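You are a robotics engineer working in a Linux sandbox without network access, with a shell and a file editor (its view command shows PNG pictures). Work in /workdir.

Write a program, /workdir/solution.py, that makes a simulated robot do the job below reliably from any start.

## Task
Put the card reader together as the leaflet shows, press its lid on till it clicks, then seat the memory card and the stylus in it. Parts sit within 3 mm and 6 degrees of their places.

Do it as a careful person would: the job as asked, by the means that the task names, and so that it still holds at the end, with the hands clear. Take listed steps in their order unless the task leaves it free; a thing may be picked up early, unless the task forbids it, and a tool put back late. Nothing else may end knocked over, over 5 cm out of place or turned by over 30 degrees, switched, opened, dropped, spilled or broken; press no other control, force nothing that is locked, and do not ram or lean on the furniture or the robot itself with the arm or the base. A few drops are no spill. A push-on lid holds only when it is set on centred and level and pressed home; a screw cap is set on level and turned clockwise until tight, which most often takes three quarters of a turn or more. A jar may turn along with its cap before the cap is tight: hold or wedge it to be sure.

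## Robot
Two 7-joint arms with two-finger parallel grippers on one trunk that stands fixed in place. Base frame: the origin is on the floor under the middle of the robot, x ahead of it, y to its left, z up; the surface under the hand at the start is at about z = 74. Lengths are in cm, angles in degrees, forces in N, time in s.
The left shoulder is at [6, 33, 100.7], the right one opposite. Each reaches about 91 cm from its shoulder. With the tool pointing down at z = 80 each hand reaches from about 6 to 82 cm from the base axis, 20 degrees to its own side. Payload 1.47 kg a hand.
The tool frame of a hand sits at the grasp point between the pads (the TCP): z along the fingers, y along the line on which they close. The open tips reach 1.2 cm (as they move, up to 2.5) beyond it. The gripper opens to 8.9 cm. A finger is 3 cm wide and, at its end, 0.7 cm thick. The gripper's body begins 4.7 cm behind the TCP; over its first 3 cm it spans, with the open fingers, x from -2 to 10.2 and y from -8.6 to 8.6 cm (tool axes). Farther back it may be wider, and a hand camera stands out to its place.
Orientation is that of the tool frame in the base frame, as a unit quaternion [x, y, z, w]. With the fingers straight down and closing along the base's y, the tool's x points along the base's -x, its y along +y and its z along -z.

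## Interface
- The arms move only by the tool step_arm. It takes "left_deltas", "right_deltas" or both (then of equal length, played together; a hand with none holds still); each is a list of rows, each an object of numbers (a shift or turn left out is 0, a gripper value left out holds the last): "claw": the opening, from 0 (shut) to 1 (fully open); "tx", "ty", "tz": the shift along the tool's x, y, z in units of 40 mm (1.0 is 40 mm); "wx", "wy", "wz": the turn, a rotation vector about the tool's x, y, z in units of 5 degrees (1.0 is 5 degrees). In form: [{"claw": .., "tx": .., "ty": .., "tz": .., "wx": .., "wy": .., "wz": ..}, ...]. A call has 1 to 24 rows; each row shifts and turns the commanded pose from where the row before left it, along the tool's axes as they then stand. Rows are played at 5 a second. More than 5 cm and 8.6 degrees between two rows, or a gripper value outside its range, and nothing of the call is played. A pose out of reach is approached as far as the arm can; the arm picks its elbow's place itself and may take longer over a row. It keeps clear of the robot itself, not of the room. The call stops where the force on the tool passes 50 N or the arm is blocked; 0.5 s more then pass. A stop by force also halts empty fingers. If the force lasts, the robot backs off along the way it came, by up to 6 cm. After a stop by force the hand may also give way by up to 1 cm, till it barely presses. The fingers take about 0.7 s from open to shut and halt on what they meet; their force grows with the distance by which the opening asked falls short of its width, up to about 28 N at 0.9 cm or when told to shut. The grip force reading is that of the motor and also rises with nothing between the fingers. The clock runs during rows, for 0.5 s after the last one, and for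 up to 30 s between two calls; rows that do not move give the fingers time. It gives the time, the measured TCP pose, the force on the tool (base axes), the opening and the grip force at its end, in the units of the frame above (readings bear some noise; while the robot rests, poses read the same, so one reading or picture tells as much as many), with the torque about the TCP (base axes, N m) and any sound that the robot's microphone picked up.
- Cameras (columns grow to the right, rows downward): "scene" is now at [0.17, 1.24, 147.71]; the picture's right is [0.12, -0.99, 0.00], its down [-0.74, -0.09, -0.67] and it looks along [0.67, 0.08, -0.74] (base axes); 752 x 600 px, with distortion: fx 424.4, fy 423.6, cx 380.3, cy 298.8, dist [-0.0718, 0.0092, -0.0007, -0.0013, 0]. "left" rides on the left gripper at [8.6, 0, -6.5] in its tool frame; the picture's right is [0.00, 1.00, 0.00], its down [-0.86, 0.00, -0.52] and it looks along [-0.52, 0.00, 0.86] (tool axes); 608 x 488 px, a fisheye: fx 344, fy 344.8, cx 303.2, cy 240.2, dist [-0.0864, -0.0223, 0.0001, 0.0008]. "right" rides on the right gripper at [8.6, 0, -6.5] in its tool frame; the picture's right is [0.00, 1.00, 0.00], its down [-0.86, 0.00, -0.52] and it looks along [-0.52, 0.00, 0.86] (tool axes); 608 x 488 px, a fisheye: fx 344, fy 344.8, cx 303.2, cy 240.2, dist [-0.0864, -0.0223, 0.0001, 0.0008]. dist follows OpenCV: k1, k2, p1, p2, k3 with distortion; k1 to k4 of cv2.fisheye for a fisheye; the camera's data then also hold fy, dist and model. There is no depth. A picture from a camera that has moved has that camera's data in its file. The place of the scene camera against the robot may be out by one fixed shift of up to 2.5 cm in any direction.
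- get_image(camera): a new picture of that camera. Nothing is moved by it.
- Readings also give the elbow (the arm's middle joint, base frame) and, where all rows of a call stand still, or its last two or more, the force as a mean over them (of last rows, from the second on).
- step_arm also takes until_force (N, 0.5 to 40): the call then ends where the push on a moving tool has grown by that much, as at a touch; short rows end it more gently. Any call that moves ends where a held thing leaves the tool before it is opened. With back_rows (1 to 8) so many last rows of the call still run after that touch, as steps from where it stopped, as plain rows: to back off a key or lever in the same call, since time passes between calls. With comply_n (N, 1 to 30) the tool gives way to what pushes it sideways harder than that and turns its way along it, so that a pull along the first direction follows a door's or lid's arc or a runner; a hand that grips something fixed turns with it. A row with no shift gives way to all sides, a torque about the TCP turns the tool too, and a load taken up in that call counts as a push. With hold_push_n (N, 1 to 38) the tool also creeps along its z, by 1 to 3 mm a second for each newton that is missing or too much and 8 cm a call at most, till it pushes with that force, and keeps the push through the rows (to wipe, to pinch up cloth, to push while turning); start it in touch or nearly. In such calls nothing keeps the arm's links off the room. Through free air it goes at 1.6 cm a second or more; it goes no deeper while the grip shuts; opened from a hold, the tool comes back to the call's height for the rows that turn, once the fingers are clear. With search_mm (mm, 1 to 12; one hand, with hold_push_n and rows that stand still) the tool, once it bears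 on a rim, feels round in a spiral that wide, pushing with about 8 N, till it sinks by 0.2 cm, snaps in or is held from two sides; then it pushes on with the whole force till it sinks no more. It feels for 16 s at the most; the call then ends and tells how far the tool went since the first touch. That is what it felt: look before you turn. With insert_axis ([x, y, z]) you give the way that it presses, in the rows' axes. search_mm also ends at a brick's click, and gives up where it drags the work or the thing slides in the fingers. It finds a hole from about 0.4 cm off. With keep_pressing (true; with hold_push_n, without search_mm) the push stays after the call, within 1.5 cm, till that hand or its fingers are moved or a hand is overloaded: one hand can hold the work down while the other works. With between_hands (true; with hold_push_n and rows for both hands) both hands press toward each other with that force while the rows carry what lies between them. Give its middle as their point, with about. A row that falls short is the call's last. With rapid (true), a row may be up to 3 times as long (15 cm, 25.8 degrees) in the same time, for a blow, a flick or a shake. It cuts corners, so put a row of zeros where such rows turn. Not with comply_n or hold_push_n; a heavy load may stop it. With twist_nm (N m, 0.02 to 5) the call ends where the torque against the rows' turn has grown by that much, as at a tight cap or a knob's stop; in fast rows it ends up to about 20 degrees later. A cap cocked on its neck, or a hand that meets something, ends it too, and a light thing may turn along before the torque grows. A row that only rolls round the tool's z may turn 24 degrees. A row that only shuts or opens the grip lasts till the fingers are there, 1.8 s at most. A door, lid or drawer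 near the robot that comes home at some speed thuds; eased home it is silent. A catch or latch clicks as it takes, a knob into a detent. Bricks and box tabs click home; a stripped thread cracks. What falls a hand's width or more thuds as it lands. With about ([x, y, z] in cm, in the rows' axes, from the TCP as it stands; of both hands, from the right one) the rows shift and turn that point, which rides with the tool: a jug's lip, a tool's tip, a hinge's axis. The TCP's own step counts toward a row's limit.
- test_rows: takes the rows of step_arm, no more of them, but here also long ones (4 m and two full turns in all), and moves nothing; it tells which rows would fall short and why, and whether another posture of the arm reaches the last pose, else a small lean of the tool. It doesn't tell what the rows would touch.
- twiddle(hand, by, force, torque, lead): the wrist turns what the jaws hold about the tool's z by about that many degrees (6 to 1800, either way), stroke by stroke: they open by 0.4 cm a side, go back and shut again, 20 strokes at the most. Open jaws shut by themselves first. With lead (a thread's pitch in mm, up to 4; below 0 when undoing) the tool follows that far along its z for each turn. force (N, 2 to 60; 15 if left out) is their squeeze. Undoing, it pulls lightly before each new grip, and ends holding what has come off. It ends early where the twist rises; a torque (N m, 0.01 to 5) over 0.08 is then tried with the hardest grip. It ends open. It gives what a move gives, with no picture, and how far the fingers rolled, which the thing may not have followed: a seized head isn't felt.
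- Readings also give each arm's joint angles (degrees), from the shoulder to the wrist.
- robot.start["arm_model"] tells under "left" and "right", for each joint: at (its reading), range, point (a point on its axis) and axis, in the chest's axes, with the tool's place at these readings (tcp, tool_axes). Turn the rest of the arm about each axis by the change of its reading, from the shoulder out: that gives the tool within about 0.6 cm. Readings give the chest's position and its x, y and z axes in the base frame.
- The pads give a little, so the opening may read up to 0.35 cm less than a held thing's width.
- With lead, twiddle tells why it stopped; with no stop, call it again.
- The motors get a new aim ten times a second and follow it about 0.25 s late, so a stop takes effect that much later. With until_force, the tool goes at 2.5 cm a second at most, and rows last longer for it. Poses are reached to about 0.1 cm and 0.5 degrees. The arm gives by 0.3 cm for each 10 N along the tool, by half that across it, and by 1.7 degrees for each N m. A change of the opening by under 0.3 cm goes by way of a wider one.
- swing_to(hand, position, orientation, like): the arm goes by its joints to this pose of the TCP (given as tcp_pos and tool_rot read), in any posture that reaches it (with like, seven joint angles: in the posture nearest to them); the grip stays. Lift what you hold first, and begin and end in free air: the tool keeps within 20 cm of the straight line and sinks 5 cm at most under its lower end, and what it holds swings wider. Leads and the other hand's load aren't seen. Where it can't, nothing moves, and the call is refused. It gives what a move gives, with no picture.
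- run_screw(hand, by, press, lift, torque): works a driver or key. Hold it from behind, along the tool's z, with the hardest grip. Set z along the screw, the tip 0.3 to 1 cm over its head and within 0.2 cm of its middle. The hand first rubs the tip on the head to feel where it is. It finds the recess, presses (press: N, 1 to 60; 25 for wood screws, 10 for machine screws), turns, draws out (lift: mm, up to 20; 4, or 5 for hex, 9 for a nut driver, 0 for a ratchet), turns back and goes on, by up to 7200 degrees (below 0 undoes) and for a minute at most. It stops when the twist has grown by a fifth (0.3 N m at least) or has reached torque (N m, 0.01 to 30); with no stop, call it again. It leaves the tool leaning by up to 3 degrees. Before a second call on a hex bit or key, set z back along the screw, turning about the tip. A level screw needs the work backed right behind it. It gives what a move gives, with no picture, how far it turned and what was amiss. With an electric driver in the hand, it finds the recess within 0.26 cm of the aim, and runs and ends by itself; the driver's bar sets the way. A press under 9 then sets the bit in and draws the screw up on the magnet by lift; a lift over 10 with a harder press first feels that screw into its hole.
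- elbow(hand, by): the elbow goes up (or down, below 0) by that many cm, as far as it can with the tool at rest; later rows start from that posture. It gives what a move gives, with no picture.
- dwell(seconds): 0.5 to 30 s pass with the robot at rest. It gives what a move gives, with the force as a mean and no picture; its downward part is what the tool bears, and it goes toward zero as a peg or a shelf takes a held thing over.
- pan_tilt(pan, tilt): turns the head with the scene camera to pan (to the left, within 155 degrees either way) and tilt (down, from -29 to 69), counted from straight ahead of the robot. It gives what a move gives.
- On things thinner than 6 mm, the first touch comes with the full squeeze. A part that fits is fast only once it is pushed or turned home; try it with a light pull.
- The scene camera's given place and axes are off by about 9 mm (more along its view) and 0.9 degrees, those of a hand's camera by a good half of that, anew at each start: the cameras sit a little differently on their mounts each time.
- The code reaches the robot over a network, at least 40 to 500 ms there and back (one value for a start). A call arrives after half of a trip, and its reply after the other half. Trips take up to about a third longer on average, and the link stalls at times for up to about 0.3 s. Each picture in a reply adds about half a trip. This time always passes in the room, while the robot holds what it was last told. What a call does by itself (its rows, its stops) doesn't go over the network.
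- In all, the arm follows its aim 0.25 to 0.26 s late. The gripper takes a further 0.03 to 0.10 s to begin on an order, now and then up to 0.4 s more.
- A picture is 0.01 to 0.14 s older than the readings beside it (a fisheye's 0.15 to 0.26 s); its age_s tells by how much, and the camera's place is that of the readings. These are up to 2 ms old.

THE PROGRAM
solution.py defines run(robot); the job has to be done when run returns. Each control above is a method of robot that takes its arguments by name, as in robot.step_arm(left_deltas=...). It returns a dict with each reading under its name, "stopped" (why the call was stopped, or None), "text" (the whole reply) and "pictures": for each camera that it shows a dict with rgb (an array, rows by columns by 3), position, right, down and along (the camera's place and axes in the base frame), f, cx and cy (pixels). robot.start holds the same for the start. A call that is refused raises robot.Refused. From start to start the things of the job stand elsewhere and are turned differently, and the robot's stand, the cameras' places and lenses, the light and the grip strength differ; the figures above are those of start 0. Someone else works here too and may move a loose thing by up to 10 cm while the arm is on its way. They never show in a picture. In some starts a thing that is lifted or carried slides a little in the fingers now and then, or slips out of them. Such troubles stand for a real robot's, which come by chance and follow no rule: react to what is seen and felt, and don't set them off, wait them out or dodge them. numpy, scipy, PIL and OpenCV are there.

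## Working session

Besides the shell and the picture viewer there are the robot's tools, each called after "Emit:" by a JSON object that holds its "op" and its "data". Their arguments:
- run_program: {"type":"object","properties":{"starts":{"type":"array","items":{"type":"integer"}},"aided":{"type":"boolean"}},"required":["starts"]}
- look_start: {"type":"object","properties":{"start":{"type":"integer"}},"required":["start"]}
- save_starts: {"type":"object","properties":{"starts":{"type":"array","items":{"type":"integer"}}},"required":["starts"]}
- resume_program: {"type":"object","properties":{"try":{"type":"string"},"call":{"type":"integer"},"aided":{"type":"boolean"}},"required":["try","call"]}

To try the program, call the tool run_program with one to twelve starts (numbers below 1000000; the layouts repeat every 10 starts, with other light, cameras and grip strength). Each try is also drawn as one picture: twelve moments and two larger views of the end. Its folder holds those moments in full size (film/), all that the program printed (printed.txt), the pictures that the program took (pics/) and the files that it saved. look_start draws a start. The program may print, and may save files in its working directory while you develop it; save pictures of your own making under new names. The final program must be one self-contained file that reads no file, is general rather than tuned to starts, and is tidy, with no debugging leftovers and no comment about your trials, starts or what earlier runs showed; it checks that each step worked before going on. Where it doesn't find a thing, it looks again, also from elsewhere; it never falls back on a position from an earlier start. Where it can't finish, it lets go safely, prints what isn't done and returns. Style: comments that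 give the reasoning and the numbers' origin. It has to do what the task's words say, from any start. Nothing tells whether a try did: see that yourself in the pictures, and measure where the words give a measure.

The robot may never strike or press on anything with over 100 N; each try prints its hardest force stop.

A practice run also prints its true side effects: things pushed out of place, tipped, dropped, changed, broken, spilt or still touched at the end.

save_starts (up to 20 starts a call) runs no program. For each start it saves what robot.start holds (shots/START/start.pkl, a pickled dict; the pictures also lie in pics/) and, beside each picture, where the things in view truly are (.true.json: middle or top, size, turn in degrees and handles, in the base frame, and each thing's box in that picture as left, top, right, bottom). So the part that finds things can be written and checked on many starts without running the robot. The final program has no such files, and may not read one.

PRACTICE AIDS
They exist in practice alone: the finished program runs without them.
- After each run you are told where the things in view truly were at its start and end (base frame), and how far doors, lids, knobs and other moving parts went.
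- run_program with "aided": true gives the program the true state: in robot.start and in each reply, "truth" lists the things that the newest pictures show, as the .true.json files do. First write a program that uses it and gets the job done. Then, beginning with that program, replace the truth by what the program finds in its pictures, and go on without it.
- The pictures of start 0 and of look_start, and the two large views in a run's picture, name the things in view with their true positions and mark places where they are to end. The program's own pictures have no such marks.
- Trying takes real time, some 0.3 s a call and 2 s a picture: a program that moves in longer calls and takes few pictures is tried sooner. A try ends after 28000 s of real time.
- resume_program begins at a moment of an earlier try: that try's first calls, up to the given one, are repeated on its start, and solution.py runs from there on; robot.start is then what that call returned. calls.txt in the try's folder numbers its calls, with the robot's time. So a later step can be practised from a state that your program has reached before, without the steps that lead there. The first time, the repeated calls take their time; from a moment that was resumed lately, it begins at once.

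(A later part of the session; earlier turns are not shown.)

View /tmp/a.png

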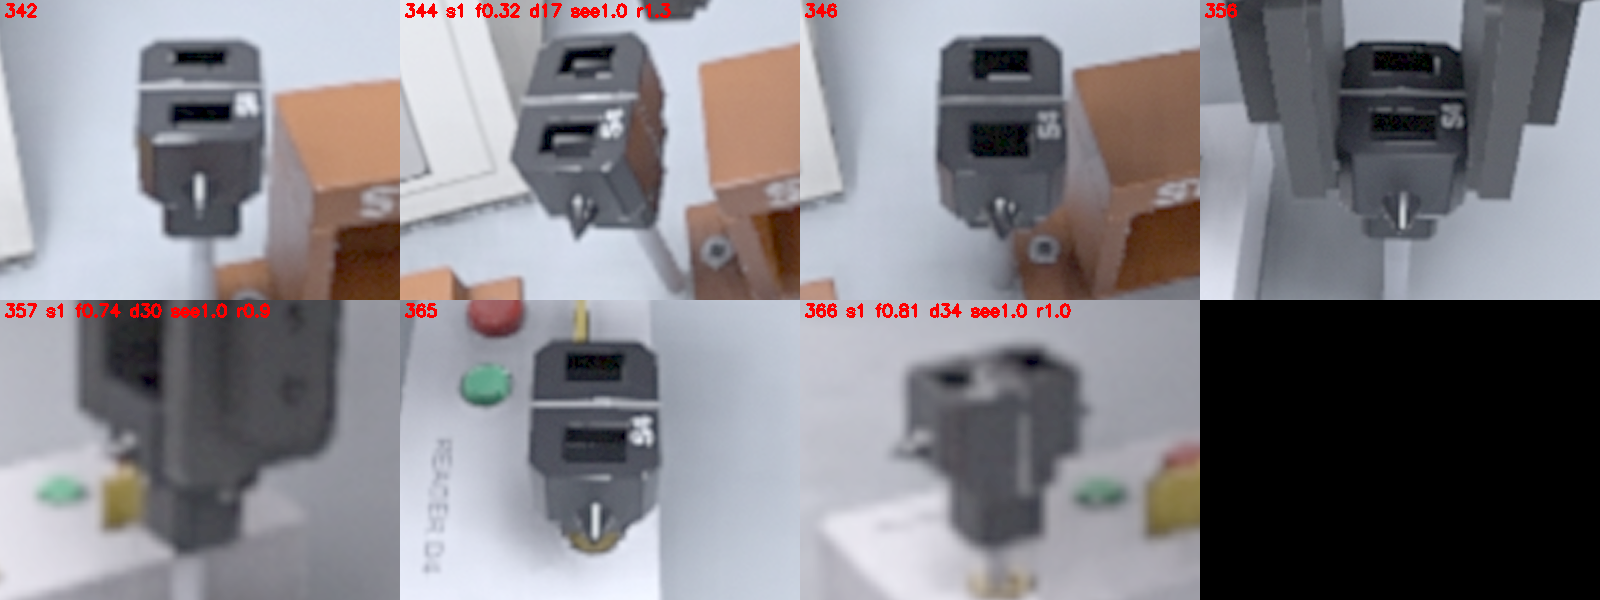

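```bash
cd /workdir && ls && wc -l src/*.py && cat dev/build.sh && cat src/10_geometry.py src/20_parts.py
```

```text
dev
notes.txt
pics
runs
shots
solution.py
src
start0
v
   202 src/10_geometry.py
   104 src/20_parts.py
    66 src/25_hand.py
   248 src/30_vision.py
   391 src/35_finding.py
   302 src/40_arm.py
   183 src/50_grasps.py
   206 src/60_cell.py
   591 src/70_job.py
  2293 total
#!/bin/bash
cd /workdir; cat src/*.py "$@" > solution.py; python -c "import solution" && rm -rf __pycache__
import collections
import contextlib
import copy
import functools
import itertools

import cv2
import numpy as np
from scipy.spatial import KDTree
from scipy.spatial.transform import Rotation

# ---------------------------------------------------------------------------
# Geometry. Lengths are in cm, angles in degrees, poses are 4 x 4 matrices.
# ---------------------------------------------------------------------------
TABLE = 74.0  # height of the work surface, from the robot's description
UP = np.array([0.0, 0.0, 1.0])


def pose(at=(0, 0, 0), rot=None):
    out = np.eye(4)
    out[:3, 3] = at
    if rot is not None:
        out[:3, :3] = rot
    return out


def spin(vector):
    """Rotation matrix of a rotation vector given in degrees."""
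    return cv2.Rodrigues(np.radians(np.asarray(vector, float)))[0]


def rx(angle):
    return spin([angle, 0, 0])


def ry(angle):
    return spin([0, angle, 0])


def rz(angle):
    return spin([0, 0, angle])


def turn_vector(rot):
    return np.degrees(Rotation.from_matrix(rot).as_rotvec())


def inverse(p):
    return pose(-p[:3, :3].T @ p[:3, 3], p[:3, :3].T)


def apply(p, points):
    return np.asarray(points, float) @ p[:3, :3].T + p[:3, 3]


def shifted(p, by):
    return pose(p[:3, 3] + by, p[:3, :3])


def raised(p, by):
    return shifted(p, by * UP)


def norm(vector, axis=None):
    return np.linalg.norm(vector, axis=axis)


def unit(vector):
    vector = np.asarray(vector, float)
    return vector / (np.linalg.norm(vector, axis=-1, keepdims=True) + 1e-12)


def angle_between(a, b):
    return np.degrees(np.arccos(np.clip(unit(a) @ unit(b), -1, 1)))


def wrap(angle):
    return (angle + 180) % 360 - 180


def heading(vector):
    return np.degrees(np.arctan2(vector[1], vector[0]))


def least_turn(a, b):
    """The smallest rotation that takes direction a to direction b."""
    axis = np.cross(a, b)
    if norm(axis) < 1e-9:
        axis = np.cross(a, [0.6, 0.48, 0.64])
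    return spin(unit(axis) * angle_between(a, b))


# ---------------------------------------------------------------------------
# Shapes: convex solids with convex cuts, good for ray casting and for edges.
# ---------------------------------------------------------------------------
def rect(x0, x1, y0, y1, corner=0.0):
    if not corner:
        return np.array([[x0, y0], [x1, y0], [x1, y1], [x0, y1]], float)
    c = corner
    return np.array([[x0 + c, y0], [x1 - c, y0], [x1, y0 + c], [x1, y1 - c],
                     [x1 - c, y1], [x0 + c, y1], [x0, y1 - c], [x0, y0 + c]], float)


def oblong(length, width, corner=0.0, x=0.0, y=0.0):
    return rect(x - length / 2, x + length / 2, y - width / 2, y + width / 2, corner)


def disc(diameter, x=0.0, y=0.0, sides=20):
    a = np.arange(sides) * 2 * np.pi / sides
    # The corners stand out a little, so that the polygon has the circle's mean radius.
    radius = diameter / 2 * (1 + (np.pi / sides) ** 2 / 3)
    return np.stack([x + radius * np.cos(a), y + radius * np.sin(a)], 1)


class Solid:
    """A convex body through a stack of (height, outline) rings."""

    def __init__(self, rings, colour=None, cuts=(), place=None):
        self.colour, self.cuts = colour, list(cuts)
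        v = np.array([np.c_[outline, np.full(len(outline), z)] for z, outline in rings])
        ahead = np.roll(v, -1, 1)
        side = unit(np.cross(ahead[:-1] - v[:-1] + ahead[1:] - v[1:], v[1:] - v[:-1]))
        cap = np.tile(UP, (1, v.shape[1], 1))
        faces = np.concatenate([-cap, side, cap])
        # An edge is its two ends and the normals of the faces that meet there.
        around = np.stack([v, ahead, faces[:-1], faces[1:]], 2).reshape(-1, 4, 3)
        upright = np.stack([v[:-1], v[1:], side, np.roll(side, 1, 1)], 2).reshape(-1, 4, 3)
        self.edges = np.concatenate([around, upright])
        self.normals = np.vstack([side.reshape(-1, 3), -UP, UP])
        on_face = np.vstack([v[:-1].reshape(-1, 3), v[0, 0], v[-1, 0]])
        self.corners = v.reshape(-1, 3)
        if place is not None:
            self.edges = self.edges @ place[:3, :3].T
            self.edges[:, :2] += place[:3, 3]
            self.normals = self.normals @ place[:3, :3].T
            on_face, self.corners = apply(place, on_face), apply(place, self.corners)
        self.offsets = (self.normals * on_face).sum(1)
        self.centre = self.corners.mean(0)
        self.radius = norm(self.corners - self.centre, 1).max()

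    def span(self, origin, rays):
        """Where each ray enters and leaves, and through which faces."""
        slope = rays @ self.normals.T
        slope[np.abs(slope) < 1e-9] = 1e-9
        t = (self.offsets - self.normals @ origin) / slope
        enter, leave = np.where(slope < 0, t, -np.inf), np.where(slope > 0, t, np.inf)
        first, last = enter.argmax(1), leave.argmin(1)
        rows = np.arange(len(rays))
        return enter[rows, first], leave[rows, last], first, last

    def outside(self, points):
        """About how far points lie outside the body, cuts left aside (inside: below 0)."""
        return (points @ self.normals.T - self.offsets).max(-1)


def prism(outline, z0, z1, colour=None, cuts=(), place=None):
    return Solid([(z0, outline), (z1, outline)], colour, cuts, place)


def turned(profile, colour=None, x=0.0, y=0.0, cuts=(), place=None, sides=20):
    """A round body from (height, diameter) pairs."""
    return Solid([(z, disc(d, x, y, sides)) for z, d in profile], colour, cuts, place)


class Shape:
    """Solids in a thing's own frame, with points along their edges to look for."""

    def __init__(self, solids, spacing=0.15):
        self.solids = solids
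        edges = np.concatenate([part.edges for s in solids for part in [s] + s.cuts])
        hollow = np.concatenate([np.full(len(part.edges), part is not s)
                                 for s in solids for part in [s] + s.cuts])
        count = np.maximum(1, np.round(norm(edges[:, 1] - edges[:, 0], 1) / spacing)).astype(int)
        self.edge = np.repeat(np.arange(len(edges)), count)
        self.share = np.concatenate([(np.arange(n) + 0.5) / n for n in count])
        e = edges[self.edge]
        self.points = e[:, 0] + self.share[:, None] * (e[:, 1] - e[:, 0])
        self.tangents, self.faces = unit(e[:, 1] - e[:, 0]), e[:, 2:]
        # Faces that meet at under 25 degrees are facets of a round surface.
        self.crease = (e[:, 2] * e[:, 3]).sum(1) < np.cos(np.radians(25))
        self.hollow = hollow[self.edge]
        self.corners = np.vstack([s.corners for s in solids])
        self.centre = (self.corners.min(0) + self.corners.max(0)) / 2
        self.radius = norm(self.corners - self.centre, 1).max()

    def cast(self, origin, rays):
        """Distance, surface normal and colour of what each ray meets first."""
        depth = np.full(len(rays), np.inf)
        normal, colour = np.zeros((len(rays), 3)), np.zeros((len(rays), 3))
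        for s in self.solids:
            to = s.centre - origin
            near = np.flatnonzero(to @ to - (rays @ to) ** 2 < s.radius ** 2)
            t, end, face, _ = s.span(origin, rays[near])
            met = (t < end) & (t > 0) & (t < depth[near])
            near, t, end, n = near[met], t[met], end[met], s.normals[face[met]]
            spans = [(cut, cut.span(origin, rays[near])) for cut in s.cuts]
            for cut, (t0, t1, _, last) in spans + spans[::-1]:
                through = (t0 < t + 1e-4) & (t < t1)
                t[through], n[through] = t1[through], -cut.normals[last[through]]
            met = (t < end - 1e-4) & (t < depth[near])
            depth[near[met]], normal[near[met]], colour[near[met]] = t[met], n[met], s.colour
        return depth, normal, colour


# ---------------------------------------------------------------------------
# The parts, measured in close-up pictures. Each has its origin in the middle of
# its foot; x runs along the reader toward the battery, y away from the buttons.
# Colours are those of a top face, as shares of the table's red, green and blue.
# ---------------------------------------------------------------------------
GREY, BLACK, WHITE = (0.66, 0.66, 0.66), (0.27, 0.27, 0.27), (1.45, 1.42, 1.4)
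GREEN, BLUE, RED, MINT = (0.42, 0.78, 0.48), (0.43, 0.7, 1.2), (1.35, 0.4, 0.38), (0.58, 1.25, 0.85)
BRASS, YELLOW, ORANGE = (1.15, 0.96, 0.52), (1.45, 1.2, 0.4), (1.05, 0.58, 0.38)
METAL = (np.nan,) * 3

BUTTON_AT, PIPE_AT, SLEEVE_AT, CARD_AT = (-2.7, -0.8), (-0.6, -0.9), (2.9, 1.5), (-1.6, 1.2)


def shell_shape():
    inner = oblong(8.58, 4.58)
    solids = [prism(oblong(9.6, 5.6, 0.1), 0, 0.3, GREY),
              prism(oblong(9.0, 5.0, 0.08), 0.3, 1.2, GREY, [prism(inner, 0.3, 1.2)]),
              prism(rect(1.5, 4.29, -2.29, 2.29), 0.3, 0.88, GREY,
                    [prism(oblong(2.48, 2.87, 0, 2.9, -0.8), 0.3, 0.88),
                     prism(disc(1.18, *SLEEVE_AT), 0.3, 0.88)])]
    solids += [prism(disc(0.7, x, y, 16), 0.3, 0.7, GREY) for x in (-3.7, 0.9) for y in (-1.7, 1.7)]
    solids += [turned([(0.7, 0.34), (1.22, 0.34), (1.3, 0.2)], GREY, x, y, sides=12)
               for x, y in ((-3.7, -1.7), (0.9, 1.7))]
    return Shape(solids)


def board_shape():
    holes = [prism(disc(0.42, 2.3 * s, 1.7 * s, 12), 0, 0.16) for s in (-1, 1)]
    chips = [(2.17, 0.05, 0.7, 0.9), (-2.28, 0.45, 0.5, 0.5), (-0.8, 0.3, 0.8, 0.4)]
    return Shape([prism(oblong(5.5, 4.3, 0.08), 0, 0.16, GREEN, holes),
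                  prism(oblong(3.0, 0.78, 0, -0.2, 1.2), 0.16, 1.58, METAL),
                  prism(oblong(2.48, 0.27, 0, -0.2, 1.2), 1.58, 1.585, BLACK),
                  prism(disc(1.4, 0.8, -0.9), 0.16, 0.8, BLACK,
                        [prism(disc(1.06, 0.8, -0.9), 0.16, 0.8)]),
                  prism(oblong(1.0, 1.0, 0, -1.3, -0.8), 0.16, 0.55, BLACK),
                  prism(disc(0.38, -1.3, -0.8, 12), 0.55, 1.11, (1.2, 1.2, 1.15))]
                 + [prism(oblong(a, b, 0, x, y), 0.16, 0.2, BLACK) for x, y, a, b in chips])


def lid_shape():
    # The holes are drawn as dark plugs under their bevels, which is how they look.
    holes = ((1.4, BUTTON_AT), (1.1, PIPE_AT), (1.2, SLEEVE_AT))
    bevels = [turned([(2.31, d), (2.4, d + 0.18)], None, *at) for d, at in holes]
    return Shape([prism(oblong(9.6, 5.6, 0.12), 0, 2.4, WHITE, bevels),
                  prism(oblong(2.6, 0.35, 0, *CARD_AT), 2.4, 2.405, BLACK)]
                 + [prism(disc(d, *at), 2.31, 2.315, BLACK) for d, at in holes])


def stylus_shape():
    cones = [turned([(1.37, 0.7), (1.96, 0.05)], BLACK, place=pose([0, 0, 5.79], ry(a)), sides=12)
             for a in (90, -90)]
    return Shape([prism(disc(0.46, sides=16), 0, 3.82, METAL),
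                  prism(oblong(1.37, 1.37, 0.08), 3.82, 5.01, BLACK),
                  prism(oblong(1.75, 1.94, 0.18), 5.01, 5.46, BLACK),
                  prism(oblong(2.75, 2.01, 0.25), 5.46, 6.9, BLACK)] + cones)


def leaflet_shape():
    # A sheet that leans back by 30 degrees; its origin is the middle of its lower edge.
    lean = pose([0, 0, 0.3], rx(-30))
    return Shape([prism(rect(-21, 21, 0, 0.3), 0, 30.2, (1.75, 1.68, 1.56), place=lean)], 0.5)


def holder_shape(plate, blocks):
    """An orange holder: a plate screwed to the table, with (length, x, height) blocks on it."""
    length, width = plate
    return Shape([prism(oblong(length, width), 0, 0.2, ORANGE)]
                 + [prism(oblong(a, width, 0, x), 0.2, z, ORANGE) for a, x, z in blocks], 0.25)


SHAPES = {
    'shell': shell_shape(),
    'board': board_shape(),
    'battery': Shape([Solid([(z, oblong(2.4 - b, 2.8 - b, 0.11 - b / 4)) for z, b in
                             ((0, 0.14), (0.07, 0), (1.73, 0), (1.8, 0.14))], BLUE)]),
    'sleeve': Shape([prism(disc(1.1), 0, 2.8, BRASS, [prism(disc(0.62, sides=12), 0, 2.8)])], 0.08),
    'button': Shape([turned([(0, 1.28), (2.05, 1.28), (2.2, 1.0)], RED)], 0.08),
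    'pipe': Shape([turned([(0, 0.8), (0.1, 0.98), (2.3, 0.98), (2.4, 0.8)], MINT)], 0.08),
    'lid': lid_shape(),
    'card': Shape([prism(oblong(2.4, 0.21), 0, 3.2, YELLOW),
                   prism(rect(-1.02, 1.02, -0.11, -0.1), 1.95, 3.05, WHITE)], 0.1),  # its label
    'stylus': stylus_shape(),
    'leaflet': leaflet_shape(),
    'rack': holder_shape((13.3, 2.55), [(10.9, 0, 0.95)]),
    'card holder': holder_shape((6.35, 1.95), [(3.55, 0, 1.23)]),
    'stand': holder_shape((8.3, 2.8), [(5.5, 0, 5.0)]),
    'cradle': holder_shape((6.2, 3.0), [(0.5, -1.35, 1.3), (0.5, 1.35, 1.3)]),
}

# In the leaflet's order: the part that takes each one up, its place there, and how far
# above that place it first meets something.
SEATS = {
    'board': ('shell', (-1.4, 0, 0.7), 0.6),
    'battery': ('shell', (2.9, -0.8, 0.3), 0.58),
    'sleeve': ('shell', (*SLEEVE_AT, 0.3), 0.58),
    'button': ('board', (-1.3, -0.8, 0.55), 0.56),
    'pipe': ('board', (0.8, -0.9, 0.16), 0.64),
    'lid': ('shell', (0, 0, 0.6), 0.65),
    'card': ('lid', (*CARD_AT, 0.4), 2.0),
    'stylus': ('lid', (*SLEEVE_AT, -0.3), 2.8),
}
STEPS = ('shell',) + tuple(SEATS)
```

```bash
cd /workdir && cat src/35_finding.py
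```

```text
# ---------------------------------------------------------------------------
# Finding things: blobs of the right colour say where, edges say how it lies.
# ---------------------------------------------------------------------------
FLAT = [3, 3, 0.01, 0.01, 0.01, 20]  # slack of a thing that rests on the table
ROUND = ('sleeve', 'button', 'pipe')
REVERSIBLE = ('sleeve', 'pipe')  # both ends are alike
HOLDERS = ('stand', 'rack', 'cradle', 'card holder')
# A right fit finds 0.5 to 0.9 of its edges, down to 0.3 under glare; a wrong one 0.1 to 0.35.
SURE, SEEN, GLIMPSED = 0.6, 0.42, 0.3

# Hue (degrees), saturation and brightness against the table, with a margin round
# what the parts show in light and shade.
LOOKS = {
    'battery': ((195, 240), (0.28, 1), (0.3, 9)),
    'board': ((95, 145), (0.17, 1), (0.3, 1.3)),
    'pipe': ((136, 165), (0.2, 1), (0.4, 9)),
    'button': ((-15, 9), (0.42, 1), (0.4, 9)),
    'sleeve': ((29, 60), (0.25, 1), (0.3, 9)),
    'card': ((31, 60), (0.3, 1), (0.4, 9)),
    'stylus': ((-60, 300), (0, 0.45), (0, 0.42)),
    'lid': ((-60, 300), (0, 0.16), (1.27, 9)),
    'shell': ((-60, 300), (0, 0.2), (0.3, 0.8)),
    **dict.fromkeys(HOLDERS, ((9, 28), (0.3, 1), (0.25, 9))),
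}

# The ways a thing can come to rest on the table, the likeliest first.
RESTS = {name: [np.eye(3)] for name in SHAPES}
RESTS.update({name: [np.eye(3), ry(90)] for name in ROUND})
RESTS['button'] += [rx(180)]
RESTS['battery'] += [rx(90), ry(90), rx(180)]
RESTS['card'] = [rx(-90), ry(90), rx(90), ry(-90)]
RESTS['stylus'] = [rx(90), rx(180), rx(-90)]
# Turns that leave a part the same, as far as the leaflet shows.
SYMMETRIES = {name: [np.eye(4)] for name in SHAPES}
SYMMETRIES.update({name: [pose(rot=rz(a)) for a in range(0, 360, 15)] for name in ROUND})
SYMMETRIES['battery'] = [np.eye(4), pose(rot=rz(180))]
# Ways to stand that need something to lean on.
PROPPED = {'card': [np.eye(3)], 'stylus': [np.eye(3)] + [rx(90) @ rz(a) for a in (45, 90, 135)]}


def resting(name, rot, xy):
    """The pose in which a thing, so turned, rests on the table with its middle at xy."""
    shape = SHAPES[name]
    centre = rot @ shape.centre
    return pose([xy[0] - centre[0], xy[1] - centre[1], TABLE - (shape.corners @ rot[2]).min()], rot)


def centre_of(name, p):
    return apply(p, SHAPES[name].centre)


def end_over_end(name, p):
    return p @ pose(2 * SHAPES[name].centre, rx(180))


def laid_flat(name, p):
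    """The pose at rest on the table that is within the error of measurement of p, or None."""
    rot, centre = p[:3, :3], centre_of(name, p)
    if name in ROUND and abs(rot[2, 2]) < 0.5:  # on its side, any side is as good as another
        rot = rot @ rz(heading(-rot[2]))
    for rest, turn in itertools.product(RESTS[name], SYMMETRIES[name]):
        top = rot @ turn[:3, :3] @ rest[2]
        flat = resting(name, least_turn(top, UP) @ rot, centre)
        tolerance = max(6, 18 / SHAPES[name].radius)  # for small things, 3 mm at their ends
        if angle_between(top, UP) < tolerance and centre[2] - centre_of(name, flat)[2] < 0.3:
            return flat
    return None


def scene_of(things, without=()):
    return [(SHAPES[name], p) for name, p in things.items() if name not in without]


def within_work_area(points):
    """Ahead of the robot, and not much beyond the reach of its hands."""
    x, y = points[..., 0], points[..., 1]
    return (x > 25) & (np.abs(y) < 58) & (np.hypot(x, y) < 95)


def grid(reach_x, reach_y, step):
    x, y = (np.arange(-round(r / step), round(r / step) + 1) * step for r in (reach_x, reach_y))
    return np.stack(np.meshgrid(x, y, [0.0]), -1).reshape(-1, 3)


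def shift_scores(view, shape, p, shifts, others=(), gap=2.0):
    """For each shift of a pose, the share of the shape's edges that the picture bears out."""
    outline = Outline(view, shape, p, others, most=110)
    if len(outline.points) < 10:
        return np.zeros(len(shifts))
    uv = view.project(apply(p, outline.points) + shifts[:, None])
    step = (view.sample(uv + gap * outline.across, view.tones)
            - view.sample(uv - gap * outline.across, view.tones))
    share = outline.response(step) / (0.1 + 0.5 * outline.expected)
    return (np.clip(share, -0.3, 1) * view.inside(uv)).mean(1)


def best_pose(views, shape, poses, shifts, others=(), gap=2.0, toll=0.0):
    """The best score among all these poses and shifts, and that pose.

    toll is taken off the score for each cm from the first pose, which wins a near tie so.
    """
    best = (-np.inf, None)
    for p in poses:
        scores = np.mean([shift_scores(v, shape, p, shifts, others, gap) for v in views], 0)
        swing = norm(apply(p, shape.corners) - apply(poses[0], shape.corners), 1).max()
        scores -= toll * (norm(shifts, 1) + swing)
        if scores.max() > best[0]:
            best = (scores.max(), shifted(p, shifts[scores.argmax()]))
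    return best


def blobs(view, name, things):
    """Patches of a thing's colour that no known thing explains: place and area (cm2) of each."""
    hue, saturation, value = cv2.split(cv2.cvtColor(cv2.blur(view.image, (2, 2)), cv2.COLOR_RGB2HSV))
    if name == 'shell':  # grey on grey: it is only darker than the table right beside it
        around = cv2.medianBlur(np.clip(100 * value, 1, 255).astype(np.uint8), 121)
        value = 100 * value / around
    mask = np.ones(hue.shape, bool)
    for channel, (low, high) in zip(((hue + 60) % 360 - 60, saturation, value), LOOKS[name]):
        mask &= (channel >= low) & (channel <= high)
    uv = np.argwhere(mask)[:, ::-1].astype(float)
    uv = uv[view.inside(uv, 8)]
    uv = uv[within_work_area(view.on_level(uv, TABLE + 1))]
    known = [n for n in things if n != name]
    _, expected, which = look_through(view, scene_of(things, [name]) + view.hand, view.rays(uv))
    fresh = which < 0
    if name not in HOLDERS + ('shell',):
        # A part may lie in front of a known thing, where the colour is more like the part's.
        seen = view.tones[uv[:, 1].astype(int), uv[:, 0].astype(int)]
        own = tones(0.8 * np.array(SHAPES[name].solids[-(name == 'stylus')].colour))
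        odd = [norm((seen - tone) * [0.5, 1, 1], 1) for tone in (own, np.nan_to_num(tones(expected)))]
        fresh |= (odd[0] < odd[1]) & np.isin(which, [i for i, n in enumerate(known) if n != 'leaflet'])
    u, v = uv[fresh].astype(int).T
    mask = np.zeros(hue.shape, np.uint8)
    mask[v, u] = 1
    mask = cv2.morphologyEx(mask, cv2.MORPH_CLOSE, np.ones((9, 9) if name == 'shell' else (3, 3)))
    mask = cv2.morphologyEx(mask, cv2.MORPH_OPEN, np.ones((5, 5) if name == 'stylus' else (3, 3)))
    _, _, stats, middles = cv2.connectedComponentsWithStats(mask)
    found = []
    for area, uv in zip(stats[1:, cv2.CC_STAT_AREA], middles[1:]):
        at = view.on_level(uv, TABLE + 1)
        found.append((uv, area * (norm(at - view.camera[:3, 3]) / view.focal[0]) ** 2))
    return found


def sharpest(views, point, things, name, count=3):
    """The views that see a point from nearest, with nothing but low things in the way."""
    def distance(view):
        to = point - view.camera[:3, 3]
        around = unit(to + grid(1, 1, 1) * min(SHAPES[name].radius, 3))
        tall = [(SHAPES[n], p) for n, p in things.items() if n in ('leaflet', 'stand') and n != name]
        hidden = look_through(view, tall + view.hand, around)[0] < norm(to) - 1
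        hidden |= ~view.inside(view.project(view.camera[:3, 3] + around), 10)
        return norm(to) * (1 + 2 * hidden.mean()) if hidden.mean() < 0.7 else np.inf

    ranked = sorted((distance(v), i) for i, v in enumerate(views))
    return [views[i] for d, i in ranked[:count] if d < 1.8 * ranked[0][0]]


def measure(name, p, views, things, reaches=(5, 3, 2, 1.5)):
    """Fits a thing freely; if it turns out to rest on the table, again as resting on it."""
    shape, others = SHAPES[name], scene_of(things, [name])
    guess = Guess(shape, p, [1, 1, 0.5, 8, 8, 10] if len(views) > 1 else [1, 1, 0.1, 2, 2, 10])
    fit([guess], views, reaches, others)
    in_shell = name in SEATS and 'shell' in things and (
        np.abs(apply(inverse(things['shell']), guess.centre)[:2]) < [4.5, 2.5]).all()
    if not in_shell and laid_flat(name, guess.pose) is not None:
        flat = Guess(shape, laid_flat(name, guess.pose), FLAT)
        fit([flat], views, reaches[1:], others)
        if flat.agreement > 0.85 * guess.agreement or flat.centre[2] > guess.centre[2] + 0.1:
            guess = flat
    sunk = TABLE - apply(guess.pose, shape.corners)[:, 2].min()
    guess.agreement *= np.clip(1.3 - sunk, 0, 1)  # by more than 3 mm, that can't be so
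    return guess


def measure_with_marks(name, p, views, things, reaches=(5, 3, 2, 1.5)):
    """Measures a thing and puts it the right way round."""
    guess = measure(name, p, views, things, reaches)
    p = right_way_round(name, guess.pose, views, scene_of(things, [name]))
    if name == 'card' and not np.allclose(p, guess.pose):  # the label's edges are part of its fit
        return measure(name, p, views, things, reaches)
    guess.pose = p
    return guess


def right_way_round(name, p, views, others):
    """Of two poses with the same outline, the one that the marks on the part bear out."""
    if name in REVERSIBLE:
        return p if p[2, 2] >= 0 else end_over_end(name, p)
    test = {'battery': with_print_on_top, 'button': with_bore_at_foot, 'card': with_label_in_front,
            'stylus': with_screws_behind}
    return test[name](p, views, others) if name in test else p


def in_plain_sight(view, points, others):
    """Which of these points nothing hides from a view, apart from the thing that they are on."""
    to = points - view.camera[:3, 3]
    clear = look_through(view, others + view.hand, unit(to))[0] > norm(to, 1)
    return clear & view.inside(view.project(points))


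def with_print_on_top(p, views, others):
    """The battery's pose, turned over unless the pictures bear out its white print on top."""
    vote, other = 0.0, end_over_end('battery', p)
    for view, (q, sign) in itertools.product(views, ((p, 1), (other, -1))):
        face = apply(q, grid(0.6, 0.9, 0.06) + 1.8 * UP)
        facing = unit(view.camera[:3, 3] - face.mean(0)) @ q[:3, 2]
        if facing > 0.35 and in_plain_sight(view, face[::26], others).all():
            yellow = view.sample(view.project(face)[None], view.tones)[..., 2]
            vote += sign * facing * (np.percentile(yellow, 95) - np.median(yellow) - 0.15)
    return p if vote >= -0.03 else other


def with_screws_behind(p, views, others):
    """The stylus's pose, turned round if the two screws in its head show on the other face."""
    x, z = np.meshgrid(np.linspace(-1, 1, 41), np.linspace(5.75, 6.75, 21))
    screws = np.hypot(np.abs(x) - 0.7, z - 6.45) < 0.24
    vote = 0.0
    for view, side in itertools.product(views, (1, -1)):
        face = apply(p, np.stack([x, np.full_like(x, side), z], -1))
        to = view.camera[:3, 3] - face[10, 20]
        facing = side * unit(to) @ p[:3, 1]
        if facing > 0.6 and norm(to) < 27 and in_plain_sight(view, face[::5, ::5].reshape(-1, 3), others).all():
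            light = np.log(view.sample(view.project(face)).mean(-1) + 0.05)
            light -= np.median(light, 0)  # takes out the seam, which runs up the face
            marks = (cv2.GaussianBlur(light, (0, 0), 1) - cv2.GaussianBlur(light, (0, 0), 4)) ** 2
            # Screws stand out against the rest of the face by a factor of 3 to 9, grain by under 2.
            ratio = np.sqrt(marks[screws].mean() / (np.median(marks) + 1e-4))
            vote += side * facing * np.log(ratio / 2.1)
    return p if vote > -0.3 else p @ pose(rot=rz(180))


def with_bore_at_foot(p, views, others):
    """The button's pose, reversed if its bore, or the seam 5.5 mm from that end, shows at the other."""
    def unevenness(q):
        end = apply(q, grid(0.27, 0.27, 0.045) + 2.2 * UP)
        light = [view.sample(view.project(end)[None])[..., 0] for view in views
                 if unit(view.camera[:3, 3] - q[:3, 3]) @ q[:3, 2] > 0.5
                 and in_plain_sight(view, end[::6], others).all()]
        return min((patch.std() / patch.mean() for patch in light), default=0)

    def seam(q):
        strength = []
        for view in views:
            eye = apply(inverse(q), view.camera[:3, 3])
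            around = np.radians(heading(eye) + np.linspace(-45, 45, 19))
            z, around = np.meshgrid(np.linspace(0.3, 0.8, 21), around, indexing='ij')
            points = apply(q, np.stack([0.64 * np.cos(around), 0.64 * np.sin(around), z], -1))
            seen = in_plain_sight(view, points[10], others)
            if seen.mean() > 0.5:
                light = view.sample(view.project(points))[:, seen, 0]
                # A line 1 mm darker or lighter than both its sides, within 1.5 mm of its place.
                ridge = 2 * light[4:-4] - light[:-8] - light[8:]
                strength.append(np.abs(ridge / light[4:-4]).mean(1).max() / norm(eye))
        return sum(strength)

    other = end_over_end('button', p)
    if abs(p[2, 2]) < 0.7:
        return other if seam(other) > 1.1 * seam(p) else p
    upright, upside_down = sorted((p, other), key=lambda q: -q[2, 2])
    # The plain end is even within 3 %; with the bore in it, it varies by about 10 %.
    return upside_down if unevenness(upright) > 0.065 else upright


def with_label_in_front(p, views, others):
    """The card's pose, turned so that its label is at the top in front and its contacts at the foot behind."""
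    x, z = np.meshgrid(np.linspace(-0.85, 0.85, 35), np.linspace(0.25, 0.6, 4))

    def merit(q):
        total = 0.0
        for view in views:
            facing = unit(view.camera[:3, 3] - centre_of('card', q)) @ q[:3, 1]
            ends = [apply(q, np.stack([x, np.full_like(x, 0.1 * np.sign(facing)), h], -1))
                    for h in (z, 3.2 - z)]
            seen = [in_plain_sight(view, end[:, ::4].reshape(-1, 3), others).mean() for end in ends]
            foot, top = (view.sample(view.project(end)) for end in ends)
            if facing < -0.2 and seen[1] > 0.9:
                # The share of yellow is about 0.7 on the bare card and 0.1 on the label.
                total -= facing * (0.4 - np.median(tones(top)[..., 2]))
            elif facing > 0.5 and min(seen) > 0.9:
                stripes = [np.diff(tones(end)[..., 0], axis=1).std() for end in (foot, top)]
                total += facing * 0.1 * np.clip(np.log(stripes[0] / stripes[1]), -1, 1)
        return total

    # Where the pictures tell nothing, it stays as it was, or at least the same end up.
    turns = [p, p @ pose(rot=rz(180))]
    turns += [end_over_end('card', q) for q in turns]
    return turns[np.argmax([merit(q) + bonus for q, bonus in zip(turns, (0.03, 0.02, 0, 0))])]


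def identify(name, view, uv, views, things):
    """The best fit of a thing to a blob, over all the ways in which it may lie there."""
    shape, others = SHAPES[name], scene_of(things, [name])
    eye = view.camera[:3, 3]
    views = sharpest(views, view.on_level(uv, TABLE + 1), things, name)
    leeway = 0.25 + 0.35 * shape.radius
    starts = []
    # Of two rests with the same outline, one will do: the marks tell them apart afterwards.
    for rest in RESTS[name][:{'stylus': 2, 'battery': 3, 'button': 2, 'card': 2}.get(name)] + PROPPED.get(name, []):
        # Turn in steps that move the thing's ends by half a centimetre.
        yaws = np.arange(0, 360, min(30, np.degrees(0.5 / shape.radius)))
        if name in HOLDERS or name == 'battery' or name in ROUND:
            yaws = yaws[yaws < (1 if name in ROUND and abs(rest[2, 2]) > 0.5 else 180)]
        # The stylus's blob is its head.
        mark = [0, 0, 5.7] if name == 'stylus' else shape.centre
        poses = [resting(name, rz(yaw) @ rest, [0, 0]) for yaw in yaws]
        poses = [shifted(p, view.on_level(uv, apply(p, mark)[2]) - apply(p, mark)) for p in poses]
        starts.append(best_pose([view], shape, poses, grid(leeway, leeway, 0.22), others))
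    fits = []
    for score, p in starts:
        if score < 0.75 * max(s for s, _ in starts) or not views:
            continue
        if name not in HOLDERS:
            # It may lie on something: try it higher up along the line of sight, and tipped.
            ray = eye - centre_of(name, p)
            p = best_pose(views, shape, [p], np.arange(0, 4, 0.15)[:, None] * ray / ray[2], others)[1]
            p = climb(name, p, views, others)
        fits.append(measure_with_marks(name, p, views, things))
    return max(fits, key=lambda g: g.agreement, default=None)


def climb(name, p, views, others):
    """Tips and shifts a pose step by step, for as long as the pictures bear it out better."""
    turns = np.radians(np.vstack([grid(11, 11, 11), 11 * UP, -11 * UP]))
    nearby = np.vstack([grid(0.4, 0.4, 0.2) + [0, 0, z] for z in (-0.25, 0, 0.25, 0.5)])
    best = -np.inf
    for _ in range(5):
        score, q = best_pose(views, SHAPES[name], [nudged(p, np.r_[0, 0, 0, turn], centre_of(name, p))
                                                   for turn in turns], nearby, others)
        if score < best + 0.01:
            break
        best, p = score, q
    return p


# Area in cm2 of each thing's blob as the hands see it from above and aslant.
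AREAS = {'battery': 8, 'board': 14, 'pipe': 2.3, 'button': 3, 'sleeve': 2.6, 'card': 3, 'stylus': 7,
         'lid': 55, 'shell': 45, 'stand': 30, 'rack': 28, 'card holder': 10, 'cradle': 15}


def find(name, views, things):
    """Looks for a thing all over these views. Returns its best fit, or None."""
    if name == 'card' and 'card holder' in things:  # the likeliest place first
        p = with_label_in_front(raised(things['card holder'], 0.4), views, scene_of(things, [name]))
        near = sharpest(views, centre_of(name, p), things, name)
        guess = measure(name, p, near, things) if near else None
        if guess and guess.agreement > 0.52:
            return guess
    leads = []
    for view in views:
        for uv, area in blobs(view, name, things):
            odd = abs(np.log(area / AREAS[name]))
            if odd < 1.5:
                distance = norm(view.on_level(uv, TABLE + 1) - view.camera[:3, 3])
                leads.append((odd + distance / 20, view, uv))
    fits, tried = [], []
    for _, view, uv in sorted(leads, key=lambda lead: lead[0]):
        at = view.on_level(uv, TABLE + 1)
        if len(tried) < 6 and sum(norm(at - other) < 3 for other in tried) < 2:
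            tried.append(at)
            guess = identify(name, view, uv, views, things)
            if guess is not None and guess.agreement > GLIMPSED:
                fits.append(guess)
                if guess.agreement > (0.7 if name in ROUND else 0.52):
                    break
    return max(fits, key=lambda g: g.agreement, default=None)


def find_leaflet(view):
    """The leaflet's pose from the scene picture; it stands behind the parts, facing the robot."""
    # Its print, up to 30 pixels wide here, is painted over so that only the outline is left.
    view.show(cv2.morphologyEx(cv2.blur(view.image, (3, 3)), cv2.MORPH_CLOSE, np.ones((31, 31))))
    shape, poses = SHAPES['leaflet'], [pose([80, 0, TABLE], rz(yaw)) for yaw in range(-144, -30, 6)]
    p = best_pose([view], shape, poses, grid(30, 44, 2.0), gap=7)[1]
    # The camera's height may be 3 cm out, so the sheet's size tells its distance better than its foot.
    shifts = np.vstack([grid(14, 6, 0.8) + z * UP for z in np.arange(-4, 4.1, 0.8)])
    score, p = best_pose([view], shape, [p @ pose(rot=rz(a)) for a in range(-6, 7, 2)], shifts, gap=3)
    return raised(p, TABLE - p[2, 3]) if score > 0.3 else None


def refine_leaflet(p, views):
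    """The scene camera's place may be 2.5 cm out; the hands' pictures tell better."""
    shape, guesses = SHAPES['leaflet'], []
    for turn in range(-8, 9, 2):
        start = best_pose(views, shape, [p @ pose(rot=rz(turn))], grid(7, 7, 0.4), gap=4, toll=0.003)[1]
        guesses.append(Guess(shape, start, FLAT))
        fit(guesses[-1:], views, (10, 6, 3, 2), most=200)
    return max(guesses, key=lambda guess: guess.agreement).pose
```

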